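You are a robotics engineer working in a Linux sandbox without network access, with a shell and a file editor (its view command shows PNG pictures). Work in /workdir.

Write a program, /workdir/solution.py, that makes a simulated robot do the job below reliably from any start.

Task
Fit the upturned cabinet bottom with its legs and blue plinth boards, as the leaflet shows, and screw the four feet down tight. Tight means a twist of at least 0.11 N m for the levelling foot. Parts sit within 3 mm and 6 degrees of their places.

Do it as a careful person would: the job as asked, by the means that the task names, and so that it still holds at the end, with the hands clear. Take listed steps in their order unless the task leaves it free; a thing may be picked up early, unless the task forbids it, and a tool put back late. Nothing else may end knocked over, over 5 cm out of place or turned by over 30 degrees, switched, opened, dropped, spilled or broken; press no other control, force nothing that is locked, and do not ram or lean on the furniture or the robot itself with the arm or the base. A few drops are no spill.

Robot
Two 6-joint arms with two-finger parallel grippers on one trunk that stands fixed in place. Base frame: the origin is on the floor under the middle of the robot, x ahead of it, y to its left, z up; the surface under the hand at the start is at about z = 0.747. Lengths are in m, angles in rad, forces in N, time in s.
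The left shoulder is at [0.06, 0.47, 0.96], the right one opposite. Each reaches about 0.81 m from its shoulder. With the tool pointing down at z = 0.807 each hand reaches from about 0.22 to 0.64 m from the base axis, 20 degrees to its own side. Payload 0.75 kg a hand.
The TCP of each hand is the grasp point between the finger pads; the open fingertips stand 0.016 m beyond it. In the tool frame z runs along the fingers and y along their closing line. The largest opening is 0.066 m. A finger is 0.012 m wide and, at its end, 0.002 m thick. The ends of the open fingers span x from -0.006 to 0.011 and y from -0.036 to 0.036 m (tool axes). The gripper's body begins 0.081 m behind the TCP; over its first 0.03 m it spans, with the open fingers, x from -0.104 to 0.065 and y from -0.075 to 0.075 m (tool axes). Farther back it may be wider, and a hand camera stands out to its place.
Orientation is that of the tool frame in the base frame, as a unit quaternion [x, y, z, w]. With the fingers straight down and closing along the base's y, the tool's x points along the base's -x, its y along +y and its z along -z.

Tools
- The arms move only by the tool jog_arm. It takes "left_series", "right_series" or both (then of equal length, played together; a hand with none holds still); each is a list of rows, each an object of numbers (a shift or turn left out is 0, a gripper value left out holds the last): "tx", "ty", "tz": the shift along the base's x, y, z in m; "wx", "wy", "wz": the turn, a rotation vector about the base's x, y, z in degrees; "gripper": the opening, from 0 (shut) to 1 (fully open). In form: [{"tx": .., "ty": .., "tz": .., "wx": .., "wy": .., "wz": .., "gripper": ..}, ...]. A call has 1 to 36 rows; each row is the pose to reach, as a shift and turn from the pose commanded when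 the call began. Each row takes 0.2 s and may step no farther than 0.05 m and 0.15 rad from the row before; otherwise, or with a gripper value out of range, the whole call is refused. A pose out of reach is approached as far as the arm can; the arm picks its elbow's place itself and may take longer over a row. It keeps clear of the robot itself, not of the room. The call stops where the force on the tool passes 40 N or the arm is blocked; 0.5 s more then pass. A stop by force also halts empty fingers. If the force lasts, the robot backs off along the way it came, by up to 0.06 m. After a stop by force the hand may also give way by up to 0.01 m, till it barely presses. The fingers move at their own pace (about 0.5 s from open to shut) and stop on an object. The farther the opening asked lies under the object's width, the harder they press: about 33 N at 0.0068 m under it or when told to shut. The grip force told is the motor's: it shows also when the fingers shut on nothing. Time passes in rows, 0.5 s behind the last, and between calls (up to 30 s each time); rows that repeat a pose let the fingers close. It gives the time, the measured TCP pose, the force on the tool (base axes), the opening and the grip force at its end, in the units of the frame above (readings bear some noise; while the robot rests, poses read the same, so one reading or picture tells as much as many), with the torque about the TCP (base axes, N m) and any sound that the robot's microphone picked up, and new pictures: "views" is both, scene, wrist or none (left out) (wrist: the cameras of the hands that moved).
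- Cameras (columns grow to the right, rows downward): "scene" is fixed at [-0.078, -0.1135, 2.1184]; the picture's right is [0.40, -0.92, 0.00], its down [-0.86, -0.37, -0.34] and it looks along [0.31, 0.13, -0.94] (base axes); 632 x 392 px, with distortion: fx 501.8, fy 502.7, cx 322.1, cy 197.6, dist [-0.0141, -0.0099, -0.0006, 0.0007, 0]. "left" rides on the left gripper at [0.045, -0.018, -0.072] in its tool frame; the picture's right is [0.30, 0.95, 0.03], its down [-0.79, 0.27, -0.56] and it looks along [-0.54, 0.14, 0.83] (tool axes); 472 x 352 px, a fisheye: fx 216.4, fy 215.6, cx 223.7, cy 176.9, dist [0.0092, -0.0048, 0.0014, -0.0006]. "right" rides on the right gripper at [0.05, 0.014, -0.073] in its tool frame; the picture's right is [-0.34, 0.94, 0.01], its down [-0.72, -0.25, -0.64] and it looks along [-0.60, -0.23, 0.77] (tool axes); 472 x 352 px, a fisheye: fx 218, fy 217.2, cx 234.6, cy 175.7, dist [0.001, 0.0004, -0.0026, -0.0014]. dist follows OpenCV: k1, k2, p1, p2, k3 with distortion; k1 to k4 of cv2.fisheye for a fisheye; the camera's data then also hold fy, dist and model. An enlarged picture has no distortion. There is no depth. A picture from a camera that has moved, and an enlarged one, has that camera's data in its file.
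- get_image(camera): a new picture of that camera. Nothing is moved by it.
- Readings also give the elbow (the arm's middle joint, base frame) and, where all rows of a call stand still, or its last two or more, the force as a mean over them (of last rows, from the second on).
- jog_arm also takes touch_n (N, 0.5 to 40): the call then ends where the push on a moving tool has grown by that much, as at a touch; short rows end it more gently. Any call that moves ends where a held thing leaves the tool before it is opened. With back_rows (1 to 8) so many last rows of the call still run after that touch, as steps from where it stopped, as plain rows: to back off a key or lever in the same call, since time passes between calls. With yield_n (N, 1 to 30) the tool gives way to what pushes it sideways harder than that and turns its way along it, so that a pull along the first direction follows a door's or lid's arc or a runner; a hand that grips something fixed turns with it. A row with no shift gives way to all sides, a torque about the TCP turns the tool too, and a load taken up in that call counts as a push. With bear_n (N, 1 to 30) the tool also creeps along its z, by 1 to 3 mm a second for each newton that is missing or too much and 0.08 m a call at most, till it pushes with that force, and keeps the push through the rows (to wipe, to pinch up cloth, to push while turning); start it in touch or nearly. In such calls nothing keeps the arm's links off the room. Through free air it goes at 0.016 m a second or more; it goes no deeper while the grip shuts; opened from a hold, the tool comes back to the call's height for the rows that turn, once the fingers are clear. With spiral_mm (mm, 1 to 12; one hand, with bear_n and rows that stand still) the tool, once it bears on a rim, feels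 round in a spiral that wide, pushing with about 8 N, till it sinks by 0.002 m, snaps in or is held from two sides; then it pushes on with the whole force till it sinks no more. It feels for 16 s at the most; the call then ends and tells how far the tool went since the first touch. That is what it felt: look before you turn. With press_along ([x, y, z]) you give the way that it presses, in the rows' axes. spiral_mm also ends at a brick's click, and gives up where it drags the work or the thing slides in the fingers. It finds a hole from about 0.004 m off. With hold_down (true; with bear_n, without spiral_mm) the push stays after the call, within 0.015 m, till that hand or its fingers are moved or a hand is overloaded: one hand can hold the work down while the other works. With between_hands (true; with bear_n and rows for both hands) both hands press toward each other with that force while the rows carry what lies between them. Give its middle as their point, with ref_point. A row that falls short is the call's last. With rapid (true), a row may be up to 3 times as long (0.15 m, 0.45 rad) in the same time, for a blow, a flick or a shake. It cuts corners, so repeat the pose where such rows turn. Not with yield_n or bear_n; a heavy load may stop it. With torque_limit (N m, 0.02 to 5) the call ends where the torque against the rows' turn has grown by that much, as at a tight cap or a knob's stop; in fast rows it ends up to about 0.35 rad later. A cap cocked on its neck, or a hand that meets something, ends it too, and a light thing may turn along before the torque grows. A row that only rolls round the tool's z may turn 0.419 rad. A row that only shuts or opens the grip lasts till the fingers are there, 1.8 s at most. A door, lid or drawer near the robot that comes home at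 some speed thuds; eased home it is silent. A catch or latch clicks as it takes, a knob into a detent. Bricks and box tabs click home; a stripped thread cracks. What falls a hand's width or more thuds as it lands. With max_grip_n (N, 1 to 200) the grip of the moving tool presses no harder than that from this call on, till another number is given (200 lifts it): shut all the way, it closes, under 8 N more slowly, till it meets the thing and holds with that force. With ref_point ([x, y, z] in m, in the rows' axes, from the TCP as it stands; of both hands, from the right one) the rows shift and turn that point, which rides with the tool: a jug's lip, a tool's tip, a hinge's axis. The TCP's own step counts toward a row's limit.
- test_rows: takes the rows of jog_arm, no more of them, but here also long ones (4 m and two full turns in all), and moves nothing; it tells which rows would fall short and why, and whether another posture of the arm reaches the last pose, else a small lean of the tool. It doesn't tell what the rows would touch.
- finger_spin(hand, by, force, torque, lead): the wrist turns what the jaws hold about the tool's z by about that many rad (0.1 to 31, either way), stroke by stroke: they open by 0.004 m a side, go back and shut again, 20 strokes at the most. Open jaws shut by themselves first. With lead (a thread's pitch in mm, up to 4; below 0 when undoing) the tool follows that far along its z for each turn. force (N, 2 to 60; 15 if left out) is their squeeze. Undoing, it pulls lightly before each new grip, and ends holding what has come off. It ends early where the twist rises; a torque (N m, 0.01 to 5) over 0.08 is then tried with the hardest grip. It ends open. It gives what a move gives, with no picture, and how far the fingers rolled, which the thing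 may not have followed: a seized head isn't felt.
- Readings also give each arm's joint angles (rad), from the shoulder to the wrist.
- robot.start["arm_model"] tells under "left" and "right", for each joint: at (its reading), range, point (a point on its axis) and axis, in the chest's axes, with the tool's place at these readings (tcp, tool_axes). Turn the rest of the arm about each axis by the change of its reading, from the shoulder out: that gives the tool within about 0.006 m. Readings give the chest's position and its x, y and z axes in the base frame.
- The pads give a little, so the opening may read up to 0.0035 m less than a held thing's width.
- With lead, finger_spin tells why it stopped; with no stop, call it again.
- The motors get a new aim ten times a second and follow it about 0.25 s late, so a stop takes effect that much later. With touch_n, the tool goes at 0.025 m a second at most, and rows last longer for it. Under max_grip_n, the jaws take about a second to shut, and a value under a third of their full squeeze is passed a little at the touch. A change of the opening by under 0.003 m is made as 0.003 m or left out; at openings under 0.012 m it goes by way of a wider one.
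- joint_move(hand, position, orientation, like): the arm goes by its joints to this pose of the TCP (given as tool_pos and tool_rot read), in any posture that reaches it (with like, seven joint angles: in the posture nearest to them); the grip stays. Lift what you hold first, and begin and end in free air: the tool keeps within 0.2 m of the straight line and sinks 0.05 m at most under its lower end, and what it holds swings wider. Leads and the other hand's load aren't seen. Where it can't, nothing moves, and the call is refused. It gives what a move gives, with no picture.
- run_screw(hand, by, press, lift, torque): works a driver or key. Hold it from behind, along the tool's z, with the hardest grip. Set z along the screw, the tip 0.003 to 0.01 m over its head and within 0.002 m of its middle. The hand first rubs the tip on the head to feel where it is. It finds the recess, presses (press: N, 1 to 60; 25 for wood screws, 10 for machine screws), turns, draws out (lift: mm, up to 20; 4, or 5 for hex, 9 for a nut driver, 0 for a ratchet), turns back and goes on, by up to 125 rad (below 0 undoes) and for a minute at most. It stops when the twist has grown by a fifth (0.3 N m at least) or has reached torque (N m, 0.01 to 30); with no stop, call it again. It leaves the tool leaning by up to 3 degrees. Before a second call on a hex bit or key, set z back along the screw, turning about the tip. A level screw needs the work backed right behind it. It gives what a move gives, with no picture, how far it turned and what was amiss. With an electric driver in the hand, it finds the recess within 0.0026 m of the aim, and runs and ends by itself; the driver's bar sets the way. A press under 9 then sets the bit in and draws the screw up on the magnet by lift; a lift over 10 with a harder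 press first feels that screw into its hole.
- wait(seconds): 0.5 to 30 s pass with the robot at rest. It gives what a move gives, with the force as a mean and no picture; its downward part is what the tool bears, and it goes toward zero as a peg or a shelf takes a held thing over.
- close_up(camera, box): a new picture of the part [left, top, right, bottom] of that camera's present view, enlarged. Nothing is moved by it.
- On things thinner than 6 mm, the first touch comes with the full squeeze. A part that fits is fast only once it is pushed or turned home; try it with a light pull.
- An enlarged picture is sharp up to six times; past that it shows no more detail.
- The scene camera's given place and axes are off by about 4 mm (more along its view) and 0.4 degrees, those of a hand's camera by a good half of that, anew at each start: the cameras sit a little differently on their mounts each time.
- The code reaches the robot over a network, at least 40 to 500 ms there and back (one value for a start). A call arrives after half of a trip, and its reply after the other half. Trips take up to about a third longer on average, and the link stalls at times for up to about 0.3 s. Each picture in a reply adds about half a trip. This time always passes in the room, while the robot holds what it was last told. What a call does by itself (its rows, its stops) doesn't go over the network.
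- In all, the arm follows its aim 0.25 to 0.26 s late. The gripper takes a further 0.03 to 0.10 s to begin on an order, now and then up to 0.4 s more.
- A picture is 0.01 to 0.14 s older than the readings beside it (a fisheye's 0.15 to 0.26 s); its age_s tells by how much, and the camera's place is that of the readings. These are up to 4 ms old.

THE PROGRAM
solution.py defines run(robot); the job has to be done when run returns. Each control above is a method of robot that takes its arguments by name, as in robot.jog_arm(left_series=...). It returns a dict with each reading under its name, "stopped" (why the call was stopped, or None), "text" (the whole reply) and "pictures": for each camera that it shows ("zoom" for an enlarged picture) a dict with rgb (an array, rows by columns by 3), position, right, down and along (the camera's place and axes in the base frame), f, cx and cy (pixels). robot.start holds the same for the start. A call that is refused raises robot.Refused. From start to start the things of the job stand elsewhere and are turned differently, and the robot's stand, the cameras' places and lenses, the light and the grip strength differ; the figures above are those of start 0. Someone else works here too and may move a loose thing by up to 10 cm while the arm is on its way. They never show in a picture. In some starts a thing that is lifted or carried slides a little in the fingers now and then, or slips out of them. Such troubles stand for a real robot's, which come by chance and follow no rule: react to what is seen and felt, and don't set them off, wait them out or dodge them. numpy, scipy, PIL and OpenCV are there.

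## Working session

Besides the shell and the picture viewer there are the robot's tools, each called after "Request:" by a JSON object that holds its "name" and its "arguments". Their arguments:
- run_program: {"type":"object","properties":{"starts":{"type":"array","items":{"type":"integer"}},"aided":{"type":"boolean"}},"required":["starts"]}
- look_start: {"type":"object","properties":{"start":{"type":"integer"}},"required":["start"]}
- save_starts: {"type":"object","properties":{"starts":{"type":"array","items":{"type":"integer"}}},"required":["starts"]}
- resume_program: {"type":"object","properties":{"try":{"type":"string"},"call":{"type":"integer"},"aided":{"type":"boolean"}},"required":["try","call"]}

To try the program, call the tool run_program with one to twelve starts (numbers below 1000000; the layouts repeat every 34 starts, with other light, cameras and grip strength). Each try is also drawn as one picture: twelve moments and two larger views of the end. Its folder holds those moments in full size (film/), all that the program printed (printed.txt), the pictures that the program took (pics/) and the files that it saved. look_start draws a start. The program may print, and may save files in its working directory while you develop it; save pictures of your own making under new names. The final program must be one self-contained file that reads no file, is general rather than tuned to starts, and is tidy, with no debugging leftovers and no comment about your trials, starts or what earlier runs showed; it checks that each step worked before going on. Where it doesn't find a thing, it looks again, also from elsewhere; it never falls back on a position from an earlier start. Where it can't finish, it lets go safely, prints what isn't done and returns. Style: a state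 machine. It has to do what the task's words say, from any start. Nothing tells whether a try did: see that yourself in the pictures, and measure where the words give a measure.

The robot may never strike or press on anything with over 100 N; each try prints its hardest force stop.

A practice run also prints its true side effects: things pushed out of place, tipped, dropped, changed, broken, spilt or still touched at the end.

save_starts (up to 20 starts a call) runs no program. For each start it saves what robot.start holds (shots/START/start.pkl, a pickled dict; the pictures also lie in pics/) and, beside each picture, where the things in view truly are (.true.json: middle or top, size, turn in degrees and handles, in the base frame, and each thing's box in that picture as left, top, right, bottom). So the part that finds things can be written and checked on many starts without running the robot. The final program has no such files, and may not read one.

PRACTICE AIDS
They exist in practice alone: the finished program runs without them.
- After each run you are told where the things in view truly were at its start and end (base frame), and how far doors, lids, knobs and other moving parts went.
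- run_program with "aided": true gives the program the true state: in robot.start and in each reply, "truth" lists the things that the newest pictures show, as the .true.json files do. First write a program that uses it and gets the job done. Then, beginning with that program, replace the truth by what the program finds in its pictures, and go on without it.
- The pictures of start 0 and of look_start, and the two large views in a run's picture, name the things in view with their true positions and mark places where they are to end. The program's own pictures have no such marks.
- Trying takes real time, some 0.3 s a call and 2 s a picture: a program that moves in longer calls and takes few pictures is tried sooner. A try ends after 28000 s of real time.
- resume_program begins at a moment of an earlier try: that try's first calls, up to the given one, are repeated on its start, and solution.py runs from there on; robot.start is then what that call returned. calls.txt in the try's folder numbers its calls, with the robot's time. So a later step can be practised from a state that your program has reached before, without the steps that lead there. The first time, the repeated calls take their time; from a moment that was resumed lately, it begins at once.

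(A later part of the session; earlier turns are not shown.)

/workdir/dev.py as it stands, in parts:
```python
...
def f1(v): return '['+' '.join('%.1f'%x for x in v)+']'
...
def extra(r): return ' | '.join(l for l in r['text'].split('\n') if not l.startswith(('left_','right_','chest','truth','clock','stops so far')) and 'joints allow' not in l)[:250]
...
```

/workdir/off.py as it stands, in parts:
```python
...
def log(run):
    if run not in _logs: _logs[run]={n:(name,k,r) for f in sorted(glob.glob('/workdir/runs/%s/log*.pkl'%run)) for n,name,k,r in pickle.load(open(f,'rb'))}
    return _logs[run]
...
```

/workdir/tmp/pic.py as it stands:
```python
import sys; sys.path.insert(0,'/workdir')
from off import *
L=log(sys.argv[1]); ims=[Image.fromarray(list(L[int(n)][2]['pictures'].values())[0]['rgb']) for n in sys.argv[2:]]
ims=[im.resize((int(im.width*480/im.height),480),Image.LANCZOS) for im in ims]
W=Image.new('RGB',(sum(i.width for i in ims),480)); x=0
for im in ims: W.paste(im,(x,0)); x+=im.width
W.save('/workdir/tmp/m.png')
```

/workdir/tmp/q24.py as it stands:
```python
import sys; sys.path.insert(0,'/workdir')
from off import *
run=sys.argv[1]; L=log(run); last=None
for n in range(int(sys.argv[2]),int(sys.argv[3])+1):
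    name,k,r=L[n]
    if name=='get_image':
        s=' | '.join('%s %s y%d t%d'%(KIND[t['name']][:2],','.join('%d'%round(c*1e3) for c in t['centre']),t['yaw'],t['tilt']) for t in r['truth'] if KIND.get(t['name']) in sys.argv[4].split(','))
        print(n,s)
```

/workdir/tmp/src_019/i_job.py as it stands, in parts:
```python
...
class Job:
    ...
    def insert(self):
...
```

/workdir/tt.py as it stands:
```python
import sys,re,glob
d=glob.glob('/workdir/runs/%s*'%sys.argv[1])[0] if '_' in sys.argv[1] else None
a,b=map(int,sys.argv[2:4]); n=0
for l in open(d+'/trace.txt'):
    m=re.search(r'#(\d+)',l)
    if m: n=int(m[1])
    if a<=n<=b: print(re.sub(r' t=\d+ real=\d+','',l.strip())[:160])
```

View /workdir/runs/040_start23/film.png

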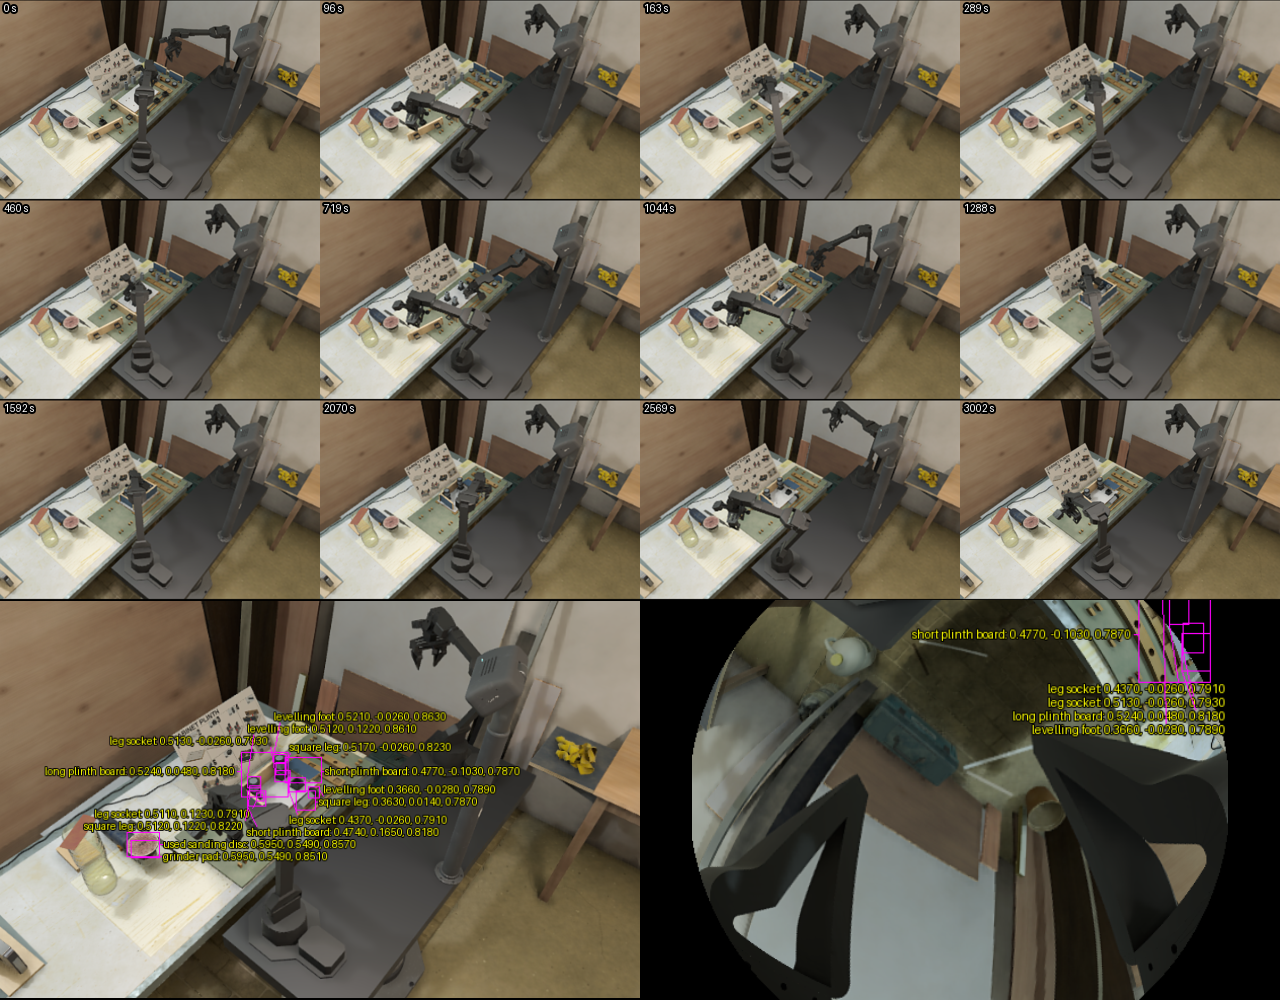

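```bash
cd /workdir; python tt.py 040_start23 900 1135 | cut -c1-135 | grep -v -E "^(BACK_OUT|ENTER)" | head -150
```

```text
CHOOSE #902
APPROACH #902 near right foot right cost 1.4 final True lean 7/7 at [559.1 -328.2 776.5]
see foot 0.77 176 [0.1 2.8 -4.0 -0.9 1.3 4.0] #907
see foot 0.75 177 [-1.8 -0.5 1.9 -0.2 0.2 3.8] #909
see foot 0.76 182 [1.5 0.0 2.0 0.0 -0.1 3.8] #911
GRASP #911
grip 0.0 -> 40.8 F [-1.8 -1.3 5.4] [0.1 1.1 0.1 0.0 -0.0 0.4]
CARRY #913
see foot 0.71 157 [0.3 0.4 0.0 0.6 -2.0 3.9] #917
see work 0.57 902 [-4.2 -0.1 0.3 -0.0 0.0 -0.8] #917
see work 0.58 899 [-4.3 -0.2 0.4 -0.0 -0.1 -0.8] #917
hover 30.2 [-6.3 1.8 29.6 0.6 0.3 -0.2] F [-7.7 -10.3 -1.6] #918
see foot 0.75 155 [0.1 0.0 -0.2 -0.2 0.5 3.8] #920
see work 0.58 934 [0.3 -0.1 0.1 0.0 -0.1 -0.2] #920
opening [-0.4 1.1 0.0 0.0 0.0 0.0] pinch -0.0
hover 22.2 [2.0 -0.7 26.2 -0.5 -0.3 -0.1] F [0.0 0.8 1.8] #921
see foot 0.71 157 [-0.1 -0.0 0.4 0.2 -1.0 4.0] #923
see work 0.56 893 [-0.9 0.1 0.7 -0.0 -0.1 0.2] #923
see work 0.55 898 [-1.0 0.2 0.8 -0.1 -0.2 0.2] #923
hover 18.7 [0.0 -0.1 20.0 -0.3 -0.2 -0.1] F [2.0 1.7 1.9] #924
press 4 to 9.2 [0.5 -3.4 14.1 -0.4 -0.3 -0.3] F [6.4 8.3 9.8] load 4.5 #928
hover 18.6 [-0.5 -0.5 19.6 0.0 0.1 0.0] F [2.2 2.0 2.8] #930
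press 4 to 7.1 [0.3 -0.2 14.3 -0.1 -0.0 -0.0] F [-1.7 -2.7 5.7] load 4.7 #933
hover 30.2 [-1.8 5.9 16.5 0.8 0.9 0.5] F [0.1 1.3 -1.1] #936
see foot 0.80 156 [0.1 0.0 -0.3 -0.3 0.8 3.8] #938
see work 0.63 857 [2.9 -0.1 0.5 0.1 -0.4 0.3] #938
opening [-0.5 -0.5 0.0 0.0 0.0 0.0] pinch -0.0
hover 22.2 [0.9 -3.6 29.9 -0.8 -0.7 -0.6] F [1.4 2.0 1.1] #939
see foot 0.72 158 [-0.1 -0.1 0.2 0.0 -0.4 3.8] #941
see work 0.67 937 [-1.3 0.1 -0.0 0.1 -0.0 0.4] #941
hover 18.7 [0.4 -0.7 18.7 -0.2 -0.1 -0.2] F [2.5 3.2 2.2] #943
press 4 to 9.2 [-1.1 0.3 14.3 0.2 0.2 -0.1] F [-4.4 -7.3 0.3] load 4.5 #946
hover 18.8 [-0.4 -0.3 18.4 -0.2 0.0 -0.3] F [3.4 3.1 1.0] #950
press 4 to 7.3 [0.0 0.8 14.1 -0.0 -0.2 0.4] F [4.6 7.8 9.6] load 4.8 #953
hover 30.2 [2.3 9.7 28.0 0.3 0.2 0.5] F [0.1 1.9 4.6] #956
see foot 0.74 161 [-1.2 -0.3 0.1 -3.3 11.2 7.4] #958
see work 0.34 859 [0.9 2.4 -0.2 0.2 -0.2 0.3] #958
see work 0.37 898 [6.3 2.6 -0.2 0.3 -0.3 1.4] #958
see work 0.40 904 [6.4 5.4 0.3 0.0 -0.1 1.5] #958
opening [0.0 0.0 0.0 0.0 0.0 0.0] pinch -0.0
hover 22.2 [-0.7 -6.6 19.6 -0.2 -0.8 -0.5] F [3.4 6.1 1.4] #959
see foot 0.74 162 [-0.2 -0.2 -0.3 -1.2 3.3 8.2] #961
see work 0.56 818 [2.7 -0.0 0.9 0.1 -0.2 0.5] #961
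see work 0.57 815 [2.9 -0.4 0.5 0.3 -0.0 0.6] #961
hover 18.7 [-4.3 -4.2 19.2 -0.2 0.4 -0.2] F [-0.5 -2.2 4.1] #963
press 4 to 9.2 [-4.0 -4.2 9.1 -0.2 0.5 -0.3] F [0.9 -3.3 8.5] load 2.1 #968
hover 13.6 [0.4 -0.5 11.4 -0.4 -0.3 0.0] F [3.6 4.0 2.4] #971
press 5 to 2.1 [-0.5 0.5 8.6 0.0 0.1 0.0] F [-0.9 -3.1 6.1] load 5.4 #974
hover 30.2 [3.9 8.8 32.4 0.1 -0.0 0.4] F [-1.8 -0.2 4.4] #978
see foot 0.78 171 [-1.2 -0.6 -0.3 -2.5 9.3 10.0] #980
see work 0.23 1242 [-0.2 0.4 0.3 0.1 -0.0 -0.2] #980
see work 0.26 1141 [-0.4 3.9 2.1 0.7 -0.2 -0.3] #980
see work 0.35 1061 [9.4 8.5 1.4 -0.0 -0.1 2.5] #980
opening [0.0 0.0 0.0 0.0 0.0 0.0] pinch -0.0
hover 22.2 [0.9 -4.1 27.0 -0.5 -0.9 0.0] F [0.3 0.0 3.2] #981
see foot 0.71 172 [-0.1 0.1 0.0 0.2 0.7 -14.7] #983
see work 0.49 998 [3.1 1.7 1.2 0.0 -0.2 0.4] #983
see work 0.49 1001 [3.0 1.8 1.5 -0.0 -0.1 0.4] #983
see work 0.48 1002 [3.2 1.7 1.2 0.1 -0.1 0.4] #983
hover 18.7 [-0.6 -2.8 19.0 -0.0 -0.3 -0.5] F [0.1 -3.7 3.6] #985
press 4 to 9.2 [0.4 -2.9 18.6 -0.3 -0.2 0.4] F [3.6 2.0 10.2] load 4.4 #987
hover 23.1 [2.2 0.1 24.6 -0.1 -0.2 0.1] F [-0.6 -2.0 1.4] #992
press 6 to 11.6 [0.1 -1.0 18.1 -0.2 0.1 0.0] F [-1.6 -1.4 7.9] load 6.0 #997
STOW #998
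CARRY #998
see foot 0.51 174 [-1.2 -0.2 2.7 -1.4 10.6 14.5] #1002
see foot 0.63 182 [-1.9 -0.7 3.5 -3.2 10.6 13.5] #1002
see work 0.37 846 [2.1 1.3 1.0 0.3 -0.2 0.1] #1002
see work 0.39 847 [3.5 0.9 0.6 0.4 -0.2 0.2] #1002
see work 0.36 813 [9.6 15.0 0.9 0.1 -0.1 -4.3] #1002
SET_DOWN #1002
hover 15.0 [15.0 -22.4 77.4 -4.8 -4.0 -0.1] F [-0.9 -13.5 31.1] #1003
press 2 to -8.0 [-0.5 -3.0 79.1 -0.2 0.2 0.1] F [2.6 9.6 -4.9] load 4.2 #1004
press 5 to -8.0 [-1.4 -2.4 78.5 -0.1 0.1 -0.3] F [1.7 2.5 0.9] load 5.3 #1005
STOW #1005
CARRY #1005
see foot 0.27 157 [-0.4 -0.1 0.1 0.0 2.2 -1.5] #1009
see foot 0.44 89 [1.1 -2.3 20.4 -0.2 1.9 -0.0] #1009
see foot 0.26 117 [-0.8 -2.6 19.3 -1.5 8.5 4.0] #1009
see foot 0.34 115 [-3.5 -2.3 13.3 0.1 3.2 1.4] #1009
see foot 0.21 162 [4.6 -0.6 10.5 -2.5 9.6 3.6] #1009
see foot 0.24 116 [-1.4 -2.1 11.6 0.7 -4.8 0.0] #1009
see work 0.41 250 [1.2 3.5 3.4 0.6 -0.3 0.0] #1009
see work 0.55 219 [-0.2 3.4 4.3 0.3 -0.0 0.2] #1009
SET_DOWN #1009
hover 15.0 [9.9 -16.9 51.8 -4.4 -2.1 0.8] F [0.3 -3.0 27.2] #1010
press 2 to -8.0 [3.2 1.1 53.6 0.1 -0.3 -0.1] F [3.9 5.3 -4.2] load 5.5 #1011
INSPECT #1011
see work 0.44 209 [1.2 -0.7 0.3 -0.0 -0.1 0.2] #1013
see work 0.48 214 [2.4 0.2 -1.9 -0.3 -0.0 0.1] #1013
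see work 0.43 212 [2.0 -1.0 -0.1 -0.0 0.0 0.3] #1013
see work 0.36 1230 [-0.1 -1.8 -0.5 -0.2 0.1 -0.1] #1015
see work 0.36 1223 [0.9 -2.1 0.4 -0.3 0.2 0.1] #1015
see work 0.36 1226 [0.6 -2.4 -0.2 -0.2 0.2 0.0] #1015
see work 0.22 754 [2.9 -2.1 0.6 -0.1 -0.2 -0.2] #1017
see work 0.27 745 [3.4 -4.5 1.8 0.3 -0.2 -0.1] #1017
see work 0.25 750 [4.4 -4.0 1.4 0.2 -0.1 0.1] #1017
found {'foot': 1} foot 2.6 (480,-143,794) t100
CHOOSE #1017
APPROACH #1017 near right foot right cost 13.1 final True lean 40/60 at [480.3 -143.6 794.7]
see foot 0.65 114 [0.6 0.3 -1.0 -11.5 1.5 0.5] #1019
see foot 0.74 110 [-0.2 -0.1 2.1 6.1 1.3 0.6] #1022
GRASP #1022
grip 0.0 -> 40.8 F [-4.3 -3.7 5.6] [-0.4 -0.3 -1.2 -0.1 0.5 0.2]
CARRY #1024
see foot 0.68 89 [1.2 -0.8 -0.3 -0.5 -0.8 -1.6] #1029
see work 0.29 1179 [0.8 -1.0 2.7 -0.0 -0.2 0.1] #1029
see work 0.31 1180 [-0.3 -0.4 3.9 -0.4 -0.1 0.4] #1029
see work 0.31 1217 [7.3 -4.9 0.0 -0.3 0.3 2.0] #1029
hover 30.2 [1.9 -0.8 31.8 -0.2 -0.2 0.2] F [1.5 1.8 2.0] #1030
see foot 0.63 89 [0.3 -0.2 -0.2 0.0 0.1 -1.0] #1032
see work 0.33 1119 [2.6 -1.1 1.7 -0.1 -0.1 -0.3] #1032
see work 0.37 1124 [4.5 -1.6 0.2 0.1 -0.4 -0.5] #1032
see work 0.37 1177 [5.6 -4.2 0.5 0.5 -0.1 1.4] #1032
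opening [-0.0 0.0 0.0 0.0 0.0 0.0] pinch -0.0
hover 22.2 [-0.7 0.4 22.7 -0.0 -0.1 -0.1] F [1.0 1.2 2.4] #1033
see foot 0.63 89 [-0.2 0.0 0.2 -0.1 -0.2 -2.0] #1035
see work 0.33 1138 [2.8 -1.2 1.8 -0.1 -0.1 -0.1] #1035
see work 0.37 1150 [4.4 -3.7 1.0 0.3 -0.2 0.9] #1035
see work 0.38 1144 [5.7 -4.2 0.8 0.3 -0.1 1.0] #1035
hover 18.7 [-0.3 0.6 15.6 0.1 0.2 0.2] F [2.4 5.4 0.2] #1037
press 4 to 9.2 [-1.1 -0.1 8.7 0.3 0.1 -0.3] F [0.3 0.5 1.4] load 0.1 #1039
hover 13.2 [-0.0 0.6 12.3 0.2 0.0 -0.1] F [-2.6 -9.9 1.2] #1044
press 6 to 1.7 [0.0 1.4 1.1 0.4 0.1 -0.0] F [-1.3 -2.2 1.9] load 1.3 #1048
CENTRE #1048
centred [-1.3 0.4 -1.4 0.3 0.4 -0.1] F [4.4 15.3 -4.2]
SCREW #1049
wind 2 rows, turned before 0 left [-10.2 -22.5 3.4 0.2 0.2 0.1] F [-4.1 -11.4 2.3] M [0.0, -0.05, 0.11] w40.8 h 4.3
RELEASE #1050
grip 51.3 -> 51.0 F [-6.2 -14.9 1.7]
CHOOSE #1053
APPROACH #1053 near right foot right cost 0.4 final True lean 9/8 at [417.5 -45.0 867.9]
see foot 0.21 175 [-7.4 -3.7 -7.0 0.2 -0.2 2.8] #1055
see foot 0.19 166 [-4.1 -4.8 -2.1 1.1 -1.9 0.6] #1055
INSPECT #1055
see work 0.29 1000 [-0.1 -0.7 0.6 -0.0 -0.1 -0.0] #1057
see work 0.29 1009 [1.1 -1.1 -1.4 -0.6 0.1 0.0] #1057
see work 0.29 997 [-0.2 -1.4 0.7 0.1 -0.1 0.1] #1057
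see work 0.35 1257 [0.6 -2.0 -0.1 -0.2 -0.0 -0.2] #1059
see work 0.36 1274 [0.7 -2.2 0.3 -0.2 0.0 -0.1] #1059
see work 0.37 1288 [0.9 -3.4 0.2 -0.1 0.0 0.1] #1059
see work 0.24 1310 [1.4 -2.9 -0.7 -0.3 0.1 0.2] #1061
see work 0.25 1311 [2.3 -3.5 -0.1 -0.2 0.2 0.4] #1061
see work 0.25 1307 [2.5 -3.8 -0.2 -0.1 0.1 0.6] #1061
found {'foot': 1} foot 1.8 (358,-27,785) t92
CHOOSE #1061
APPROACH #1061 near right foot right cost 19.0 final False lean 28/39 at [358.5 -27.7 785.9]
see foot 0.54 182 [0.5 0.7 -3.0 -5.1 4.5 -0.9] #1063
see foot 0.55 181 [0.8 0.6 -3.3 -5.4 4.1 -1.7] #1063
INSPECT #1063
```

```bash
cd /workdir; cat > tmp/q39.py <<'E'
import sys; sys.path.insert(0,'/workdir')
from off import *
run=sys.argv[1]; L=log(run)
for n in range(int(sys.argv[2]),int(sys.argv[3])+1):
    name,k,r=L[n]
    if name=='jog_arm':
        side='left' if 'left_series' in k else 'right'; rows=k[side+'_series']; t=np.array([[x['tx'],x['ty'],x['tz']] for x in rows])*1e3
        print(n,side[0],len(rows),'cmd',f1(t[-1]),'zmin %.0f'%t[:,2].min(),'pos',f1(np.array(r[side+'_tool_pos'])*1e3),'q',' '.join('%.2f'%x for x in r[side+'_joint angles']),'F',r[side+'_force'],extra(r)[:90])
E
python tmp/q39.py 040_start23 915 962
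```

```text
915 r 31 cmd [-135.6 304.8 57.8] zmin 18 pos [435.8 -8.8 907.9] q 0.93 0.82 0.00 0.81 -0.14 1.34 0.67 F [2.9, 3.7, 1.7] 
918 r 7 cmd [22.4 5.1 -2.2] zmin -2 pos [460.4 -10.1 905.1] q 0.89 1.01 0.00 0.46 -0.11 1.55 0.63 F [-7.7, -10.3, -1.6] 
921 r 7 cmd [-29.2 -2.7 -8.3] zmin -8 pos [431.4 -10.4 902.1] q 0.93 0.82 0.00 0.83 -0.13 1.34 0.69 F [0.0, 0.8, 1.8] 
924 r 6 cmd [-0.6 6.6 -6.9] zmin -7 pos [430.8 -4.1 895.7] q 0.94 0.87 0.00 0.75 -0.12 1.39 0.68 F [2.0, 1.7, 1.9] 
925 r 2 cmd [3.9 -0.4 1.3] zmin 1 pos [430.0 -4.4 891.4] q 0.94 0.88 0.00 0.75 -0.11 1.39 0.68 F [-9.1, -12.6, -1.4] 
926 r 2 cmd [-0.9 -2.4 -8.6] zmin -9 pos [431.3 -3.8 891.2] q 0.94 0.88 0.00 0.75 -0.12 1.38 0.68 F [0.8, 1.5, 3.3] 
927 r 2 cmd [0.0 -0.9 -3.3] zmin -3 pos [433.9 -3.9 890.1] q 0.93 0.88 0.00 0.75 -0.12 1.37 0.68 F [0.9, -0.2, 5.7] 
928 r 2 cmd [-3.3 1.9 -1.1] zmin -1 pos [434.1 -3.8 889.8] q 0.93 0.88 0.00 0.75 -0.12 1.37 0.69 F [6.4, 8.3, 9.8] 
929 r 3 cmd [7.2 1.7 15.6] zmin 5 pos [433.8 -4.6 890.4] q 0.93 0.88 0.00 0.75 -0.12 1.37 0.69 F [-1.1, -0.9, 0.7] 
930 r 7 cmd [-6.9 -8.1 -5.3] zmin -5 pos [431.3 -12.8 895.0] q 0.93 0.84 0.00 0.81 -0.12 1.36 0.67 F [2.2, 2.0, 2.8] 
931 r 2 cmd [-0.6 0.1 -3.3] zmin -3 pos [430.5 -12.6 890.3] q 0.93 0.84 0.00 0.82 -0.12 1.35 0.68 F [2.2, 2.1, 2.1] 
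932 r 2 cmd [1.1 -0.8 -4.7] zmin -5 pos [431.1 -11.6 889.8] q 0.93 0.84 0.00 0.83 -0.12 1.34 0.68 F [3.3, 4.8, 7.0] 
933 r 2 cmd [1.3 -2.4 -3.4] zmin -3 pos [430.9 -12.0 889.7] q 0.93 0.84 0.00 0.83 -0.12 1.34 0.68 F [-1.7, -2.7, 5.7] 
934 r 3 cmd [1.7 3.5 15.5] zmin 5 pos [430.3 -12.0 890.5] q 0.93 0.84 0.00 0.83 -0.12 1.34 0.68 F [-4.1, -4.8, -1.2] 
935 r 2 cmd [-0.4 1.7 16.9] zmin 13 pos [430.5 -11.9 896.8] q 0.93 0.84 0.00 0.81 -0.12 1.36 0.68 F [-1.7, -3.8, -3.0] 
936 r 8 cmd [25.4 3.6 -9.0] zmin -9 pos [456.4 -5.7 891.6] q 0.90 1.04 0.00 0.44 -0.11 1.55 0.63 F [0.1, 1.3, -1.1] 
939 r 7 cmd [-21.6 -6.9 4.4] zmin 4 pos [437.6 -12.3 906.1] q 0.92 0.82 0.00 0.81 -0.13 1.34 0.68 F [1.4, 2.0, 1.1] 
942 r 6 cmd [-3.7 8.1 -10.6] zmin -11 pos [434.8 -5.7 897.9] q 0.93 0.87 0.00 0.75 -0.11 1.38 0.66 F [-2.0, -2.8, -0.3] 
943 r 6 cmd [-0.8 1.0 -2.5] zmin -2 pos [434.3 -4.1 894.4] q 0.93 0.88 0.00 0.74 -0.12 1.38 0.67 F [2.5, 3.2, 2.2] 
944 r 2 cmd [1.6 -2.3 -3.6] zmin -4 pos [433.1 -5.8 890.0] q 0.93 0.88 0.00 0.75 -0.12 1.38 0.67 F [-8.9, -12.0, -1.8] 
945 r 2 cmd [0.7 1.0 8.2] zmin 8 pos [434.1 -4.3 890.2] q 0.93 0.89 0.00 0.74 -0.12 1.37 0.67 F [8.1, 12.2, 2.8] 
946 r 2 cmd [-0.1 -1.4 -7.5] zmin -7 pos [433.6 -5.5 889.8] q 0.93 0.88 0.00 0.76 -0.12 1.37 0.67 F [-4.4, -7.3, 0.3] 
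947 r 3 cmd [1.0 1.0 7.5] zmin 2 pos [433.5 -5.5 890.1] q 0.93 0.88 0.00 0.75 -0.12 1.37 0.67 F [3.6, 6.0, 0.4] 
948 r 7 cmd [-3.6 -6.9 -5.0] zmin -5 pos [431.8 -14.1 892.9] q 0.93 0.83 0.00 0.84 -0.12 1.33 0.66 F [-1.3, -2.7, 0.2] 
949 r 6 cmd [1.3 0.9 1.0] zmin 1 pos [434.2 -11.7 898.0] q 0.93 0.84 0.00 0.81 -0.12 1.35 0.66 F [2.3, 0.3, 1.6] 
950 r 6 cmd [-0.4 -0.8 -2.5] zmin -3 pos [433.8 -13.3 894.0] q 0.93 0.84 0.00 0.82 -0.12 1.34 0.67 F [3.4, 3.1, 1.0] 
951 r 2 cmd [1.3 -1.3 -3.7] zmin -4 pos [432.4 -12.9 891.6] q 0.93 0.84 0.00 0.83 -0.12 1.34 0.66 F [0.5, -0.7, 1.1] 
952 r 2 cmd [3.0 -2.8 -3.4] zmin -3 pos [432.6 -13.4 889.8] q 0.93 0.84 0.00 0.83 -0.12 1.33 0.66 F [0.5, 1.8, 4.3] 
953 r 2 cmd [-0.3 -0.3 -3.6] zmin -4 pos [432.8 -13.0 889.7] q 0.93 0.83 0.00 0.85 -0.12 1.32 0.66 F [4.6, 7.8, 9.6] 
954 r 3 cmd [-1.3 4.3 15.4] zmin 5 pos [432.4 -14.7 887.5] q 0.93 0.83 0.00 0.85 -0.12 1.32 0.66 F [-3.2, -4.5, -2.4] 
955 r 3 cmd [-0.5 0.3 17.0] zmin 10 pos [433.0 -14.3 901.7] q 0.93 0.83 0.00 0.81 -0.12 1.37 0.65 F [-3.6, -5.0, -3.7] 
956 r 8 cmd [24.9 6.7 -12.8] zmin -13 pos [453.4 -1.5 903.6] q 0.91 1.01 0.00 0.46 -0.11 1.53 0.63 F [0.1, 1.9, 4.6] 
959 r 7 cmd [-25.5 -10.1 -5.0] zmin -5 pos [434.3 -13.1 898.1] q 0.96 0.68 0.00 1.13 -0.26 1.01 0.78 F [3.4, 6.1, 1.4] 
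962 r 6 cmd [-5.4 9.8 0.8] zmin 1 pos [431.3 -8.1 901.5] q 0.98 0.67 0.00 1.16 -0.32 0.97 0.81 F [0.4, -0.9, 4.2] 
```

```bash
cd /workdir; python tmp/pic.py 040_start23 919 937 957
```

```text
(no output)
```

View /workdir/tmp/m.png

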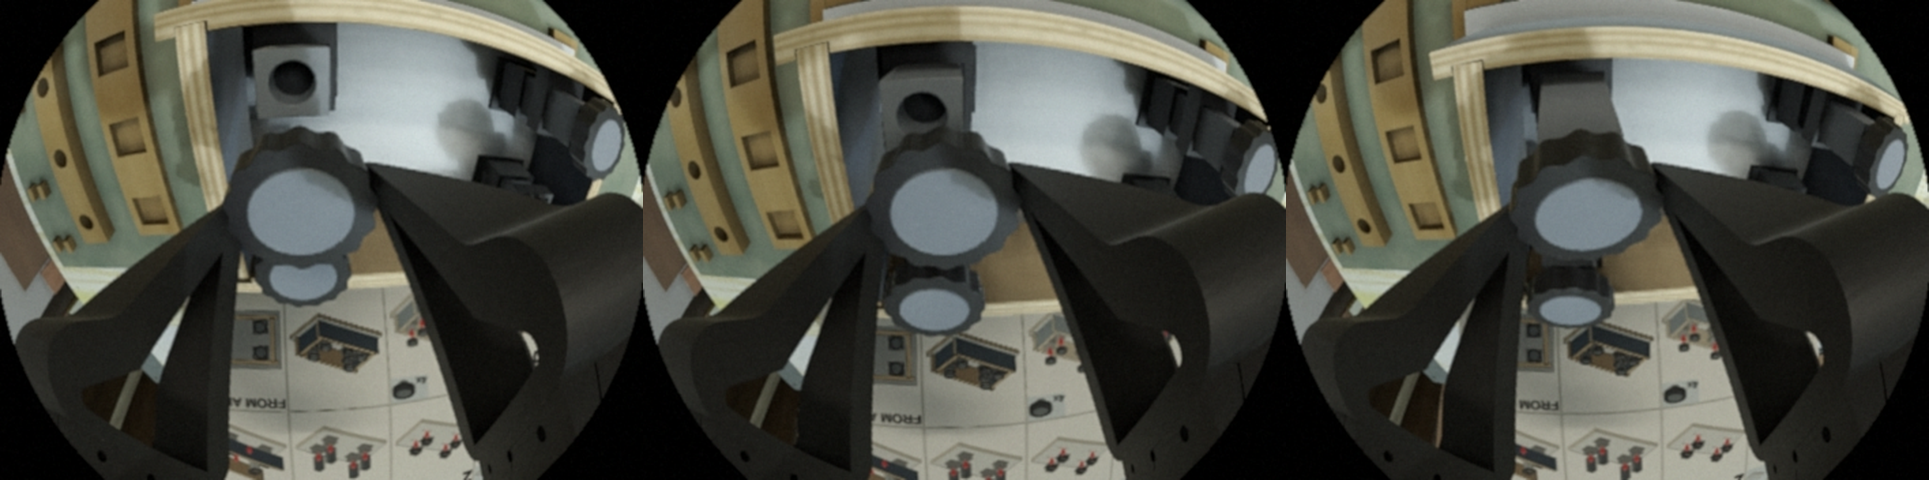

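```bash
cd /workdir; python tt.py 040_start50 1463 1600 | cut -c1-135 | grep -v "see work" | head -70; python tmp/q24.py 040_start50 1463 1580 short
```

```text
MEAS flB(0.0,-2.1,-0.0) nlB(0.3,-0.1,-0.0) lsB(-2.9,-3.5,-0.0)G6.0 rsB(-4.4,-2.0,-0.0)G9.5 flF(-0.8,-4.3,0.1) frF(0.7,-2.5,0.0) nlF(0.6
TRUE flB(0.0,-1.7,0.1) nlB(0.1,-0.3,0.1) lsB(-4.2,-3.9,0.1) rsB(-4.5,-1.7,0.1) flF(-1.0,-4.1,1.3)t3 frF(0.0,-2.2,0.3)t2 nlF(0.1,0.2,0.3
CHOOSE #1463
APPROACH #1463 left short board left cost 9.2 final False lean 15/15 at [515.6 199.6 803.9]
see short 0.95 88 [-1.6 0.2 -1.0 -0.1 -0.4 0.2] #1466
see short 0.92 93 [0.5 0.3 0.4 -0.0 -0.1 -0.1] #1469
GRASP #1469
grip 0.0 -> 10.3 F [-1.5 0.9 1.9] [0.8 0.7 -1.7 0.2 -0.1 0.5]
LIFT_OUT #1471
!! #1473 stopped in row 4 (left hand): the held thing left the tool; the commanded pose is now the measured one
CARRY #1476
INSPECT #1478
found {'short': 1} short 3.5 (489,198,802) t0
CHOOSE #1484
CHOOSE #1484
HUNT #1484
SURVEY #1484
found {'short': 1} short 5.5 (515,199,801) t0
CHOOSE #1498
APPROACH #1498 left short board left cost 10.4 final False lean 8/8 at [515.4 199.6 801.1]
see short 0.96 87 [-1.0 -2.3 1.3 0.2 0.3 1.0] #1504
see short 0.92 88 [0.6 -0.1 -0.2 -0.1 -0.0 0.1] #1506
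GRASP #1506
grip 0.0 -> 10.3 F [-6.2 2.7 2.8] [-0.3 -0.4 0.2 -0.0 0.0 -0.0]
LIFT_OUT #1508
CARRY #1513
see short 0.82 184 [0.2 0.1 -0.3 -0.1 -0.1 0.0] #1518
SET_DOWN #1518
hover 6.0 [0.7 -0.1 4.8 -0.2 0.0 0.3] F [1.1 -1.2 1.9] #1520
press 2 to -8.0 [0.4 0.1 0.7 0.2 -0.2 -0.0] F [-0.2 -0.3 6.9] load 4.8 #1523
RELEASE #1523
grip 20.3 -> 20.3 F [1.7 0.1 -2.0]
CHOOSE #1526
INSPECT #1526
found {'short': 1} short 8.1 (355,342,788) t0
CHOOSE #1533
HUNT #1533
INSPECT #1533
found {'short': 1} short 2.2 (579,72,785) t0
CHOOSE #1540
HUNT #1540
INSPECT #1540
found {'short': 1} short 1.3 (533,188,763) t85
CHOOSE #1546
HUNT #1546
SURVEY #1546
found {'short': 1} short 6.8 (355,343,785) t0
CHOOSE #1560
INSPECT #1560
found {'short': 1} short 8.3 (356,342,788) t0
CHOOSE #1568
HUNT #1568
INSPECT #1568
found {'short': 1} short 2.1 (511,-18,800) t0
CHOOSE #1576
HUNT #1576
INSPECT #1576
found {'short': 1}
CHOOSE #1584
HUNT #1584
INSPECT #1584
found {'short': 1} short 2.2 (482,-14,804) t55
CHOOSE #1592
HUNT #1592
INSPECT #1592
found {'short': 1} short 5.6 (356,342,787) t1
CHOOSE #1600
HUNT #1600
SURVEY #1600
1465 sh 495,-16,806 y-179 t0 | sh 511,195,806 y-1 t0
1480 sh 495,-15,806 y-179 t0 | sh 511,196,806 y-1 t0
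1482 sh 495,-15,806 y-179 t0 | sh 511,196,806 y-1 t0
1484 sh 495,-15,806 y-179 t0 | sh 511,196,806 y-1 t0
1486 sh 495,-15,806 y-179 t0 | sh 511,196,806 y-1 t0
1488 sh 495,-15,806 y-179 t0 | sh 511,196,806 y-1 t0
1490 sh 495,-15,806 y-179 t0 | sh 511,196,806 y-1 t0
1494 sh 495,-15,806 y-179 t0 | sh 511,196,806 y-1 t0
1496 sh 495,-15,806 y-179 t0 | sh 511,196,806 y-1 t0
1498 sh 495,-15,806 y-179 t0 | sh 511,196,806 y-1 t0
1503 sh 495,-15,806 y-179 t0 | sh 511,196,806 y-1 t0
1517 sh 495,-15,806 y-179 t0 | sh 353,340,813 y-94 t1
1529 sh 495,-15,806 y-179 t0 | sh 351,339,792 y-94 t0
1531 sh 495,-15,806 y-179 t0 | sh 351,339,792 y-94 t0
1533 sh 495,-15,806 y-179 t0 | sh 351,339,792 y-94 t0
1536 sh 495,-15,806 y-179 t0 | sh 351,339,792 y-94 t0
1538 sh 495,-15,806 y-179 t0 | sh 351,339,792 y-94 t0
1540 sh 495,-15,806 y-179 t0 | sh 351,339,792 y-94 t0
1542 sh 495,-15,806 y-179 t0 | sh 351,339,792 y-94 t0
1544 sh 495,-15,806 y-179 t0 | sh 351,339,792 y-94 t0
1546 sh 495,-15,806 y-179 t0 | sh 351,339,792 y-94 t0
1548 sh 495,-15,806 y-179 t0 | sh 351,339,792 y-94 t0
1550 sh 495,-15,806 y-179 t0 | sh 351,339,792 y-94 t0
1552 sh 495,-15,806 y-179 t0 | sh 351,339,792 y-94 t0
1556 sh 495,-15,806 y-179 t0 | sh 351,339,792 y-94 t0
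1558 sh 495,-15,806 y-179 t0 | sh 351,339,792 y-94 t0
1560 sh 495,-15,806 y-179 t0 | sh 351,339,792 y-94 t0
1564 sh 495,-15,806 y-179 t0 | sh 351,339,792 y-94 t0
1566 sh 495,-15,806 y-179 t0 | sh 351,339,792 y-94 t0
1568 sh 495,-15,806 y-179 t0 | sh 351,339,792 y-94 t0
1572 sh 495,-15,806 y-179 t0 | sh 351,339,792 y-94 t0
1574 sh 495,-15,806 y-179 t0 | sh 351,339,792 y-94 t0
1576 sh 495,-15,806 y-179 t0 | sh 351,339,792 y-94 t0
1580 sh 495,-15,806 y-179 t0 | sh 351,339,792 y-94 t0
```

```bash
cd /workdir; ls; wc -l src/*; cat mk.sh; cat solution.py
```

```text
__pycache__
camlib.py
dev.py
devarm.py
devlib.py
devlog.py
dv.py
ex.py
lg.py
mk.sh
off.py
pics
runs
sh.py
shots
sm.py
solution.py
src
start0
tmp
tr.py
tt.py
   174 src/a_geom.py
   199 src/b_shapes.py
   280 src/c_vision.py
   152 src/d_kin.py
    10 src/doc.txt
   261 src/e_arm.py
   201 src/f_plan.py
   282 src/g_find.py
   171 src/h_kit.py
   734 src/i_job.py
  2464 total
#!/bin/bash
# mk.sh final | dev
cd /workdir
if [ "$1" = final ]; then cat src/doc.txt src/[a-z]_*.py > solution.py
else printf "import sys; sys.path.insert(0,'/workdir')\nfrom dev import *\ndef run(robot):\n    drive(robot,cap=7000,stall=1200)\n" > solution.py; fi
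python tmp/lint.py | grep -v unused; wc solution.py
import sys; sys.path.insert(0,'/workdir')
from dev import *
def run(robot):
    asm.INWARD=-2.2e-3
    drive(robot,cap=7000,stall=1200)
```

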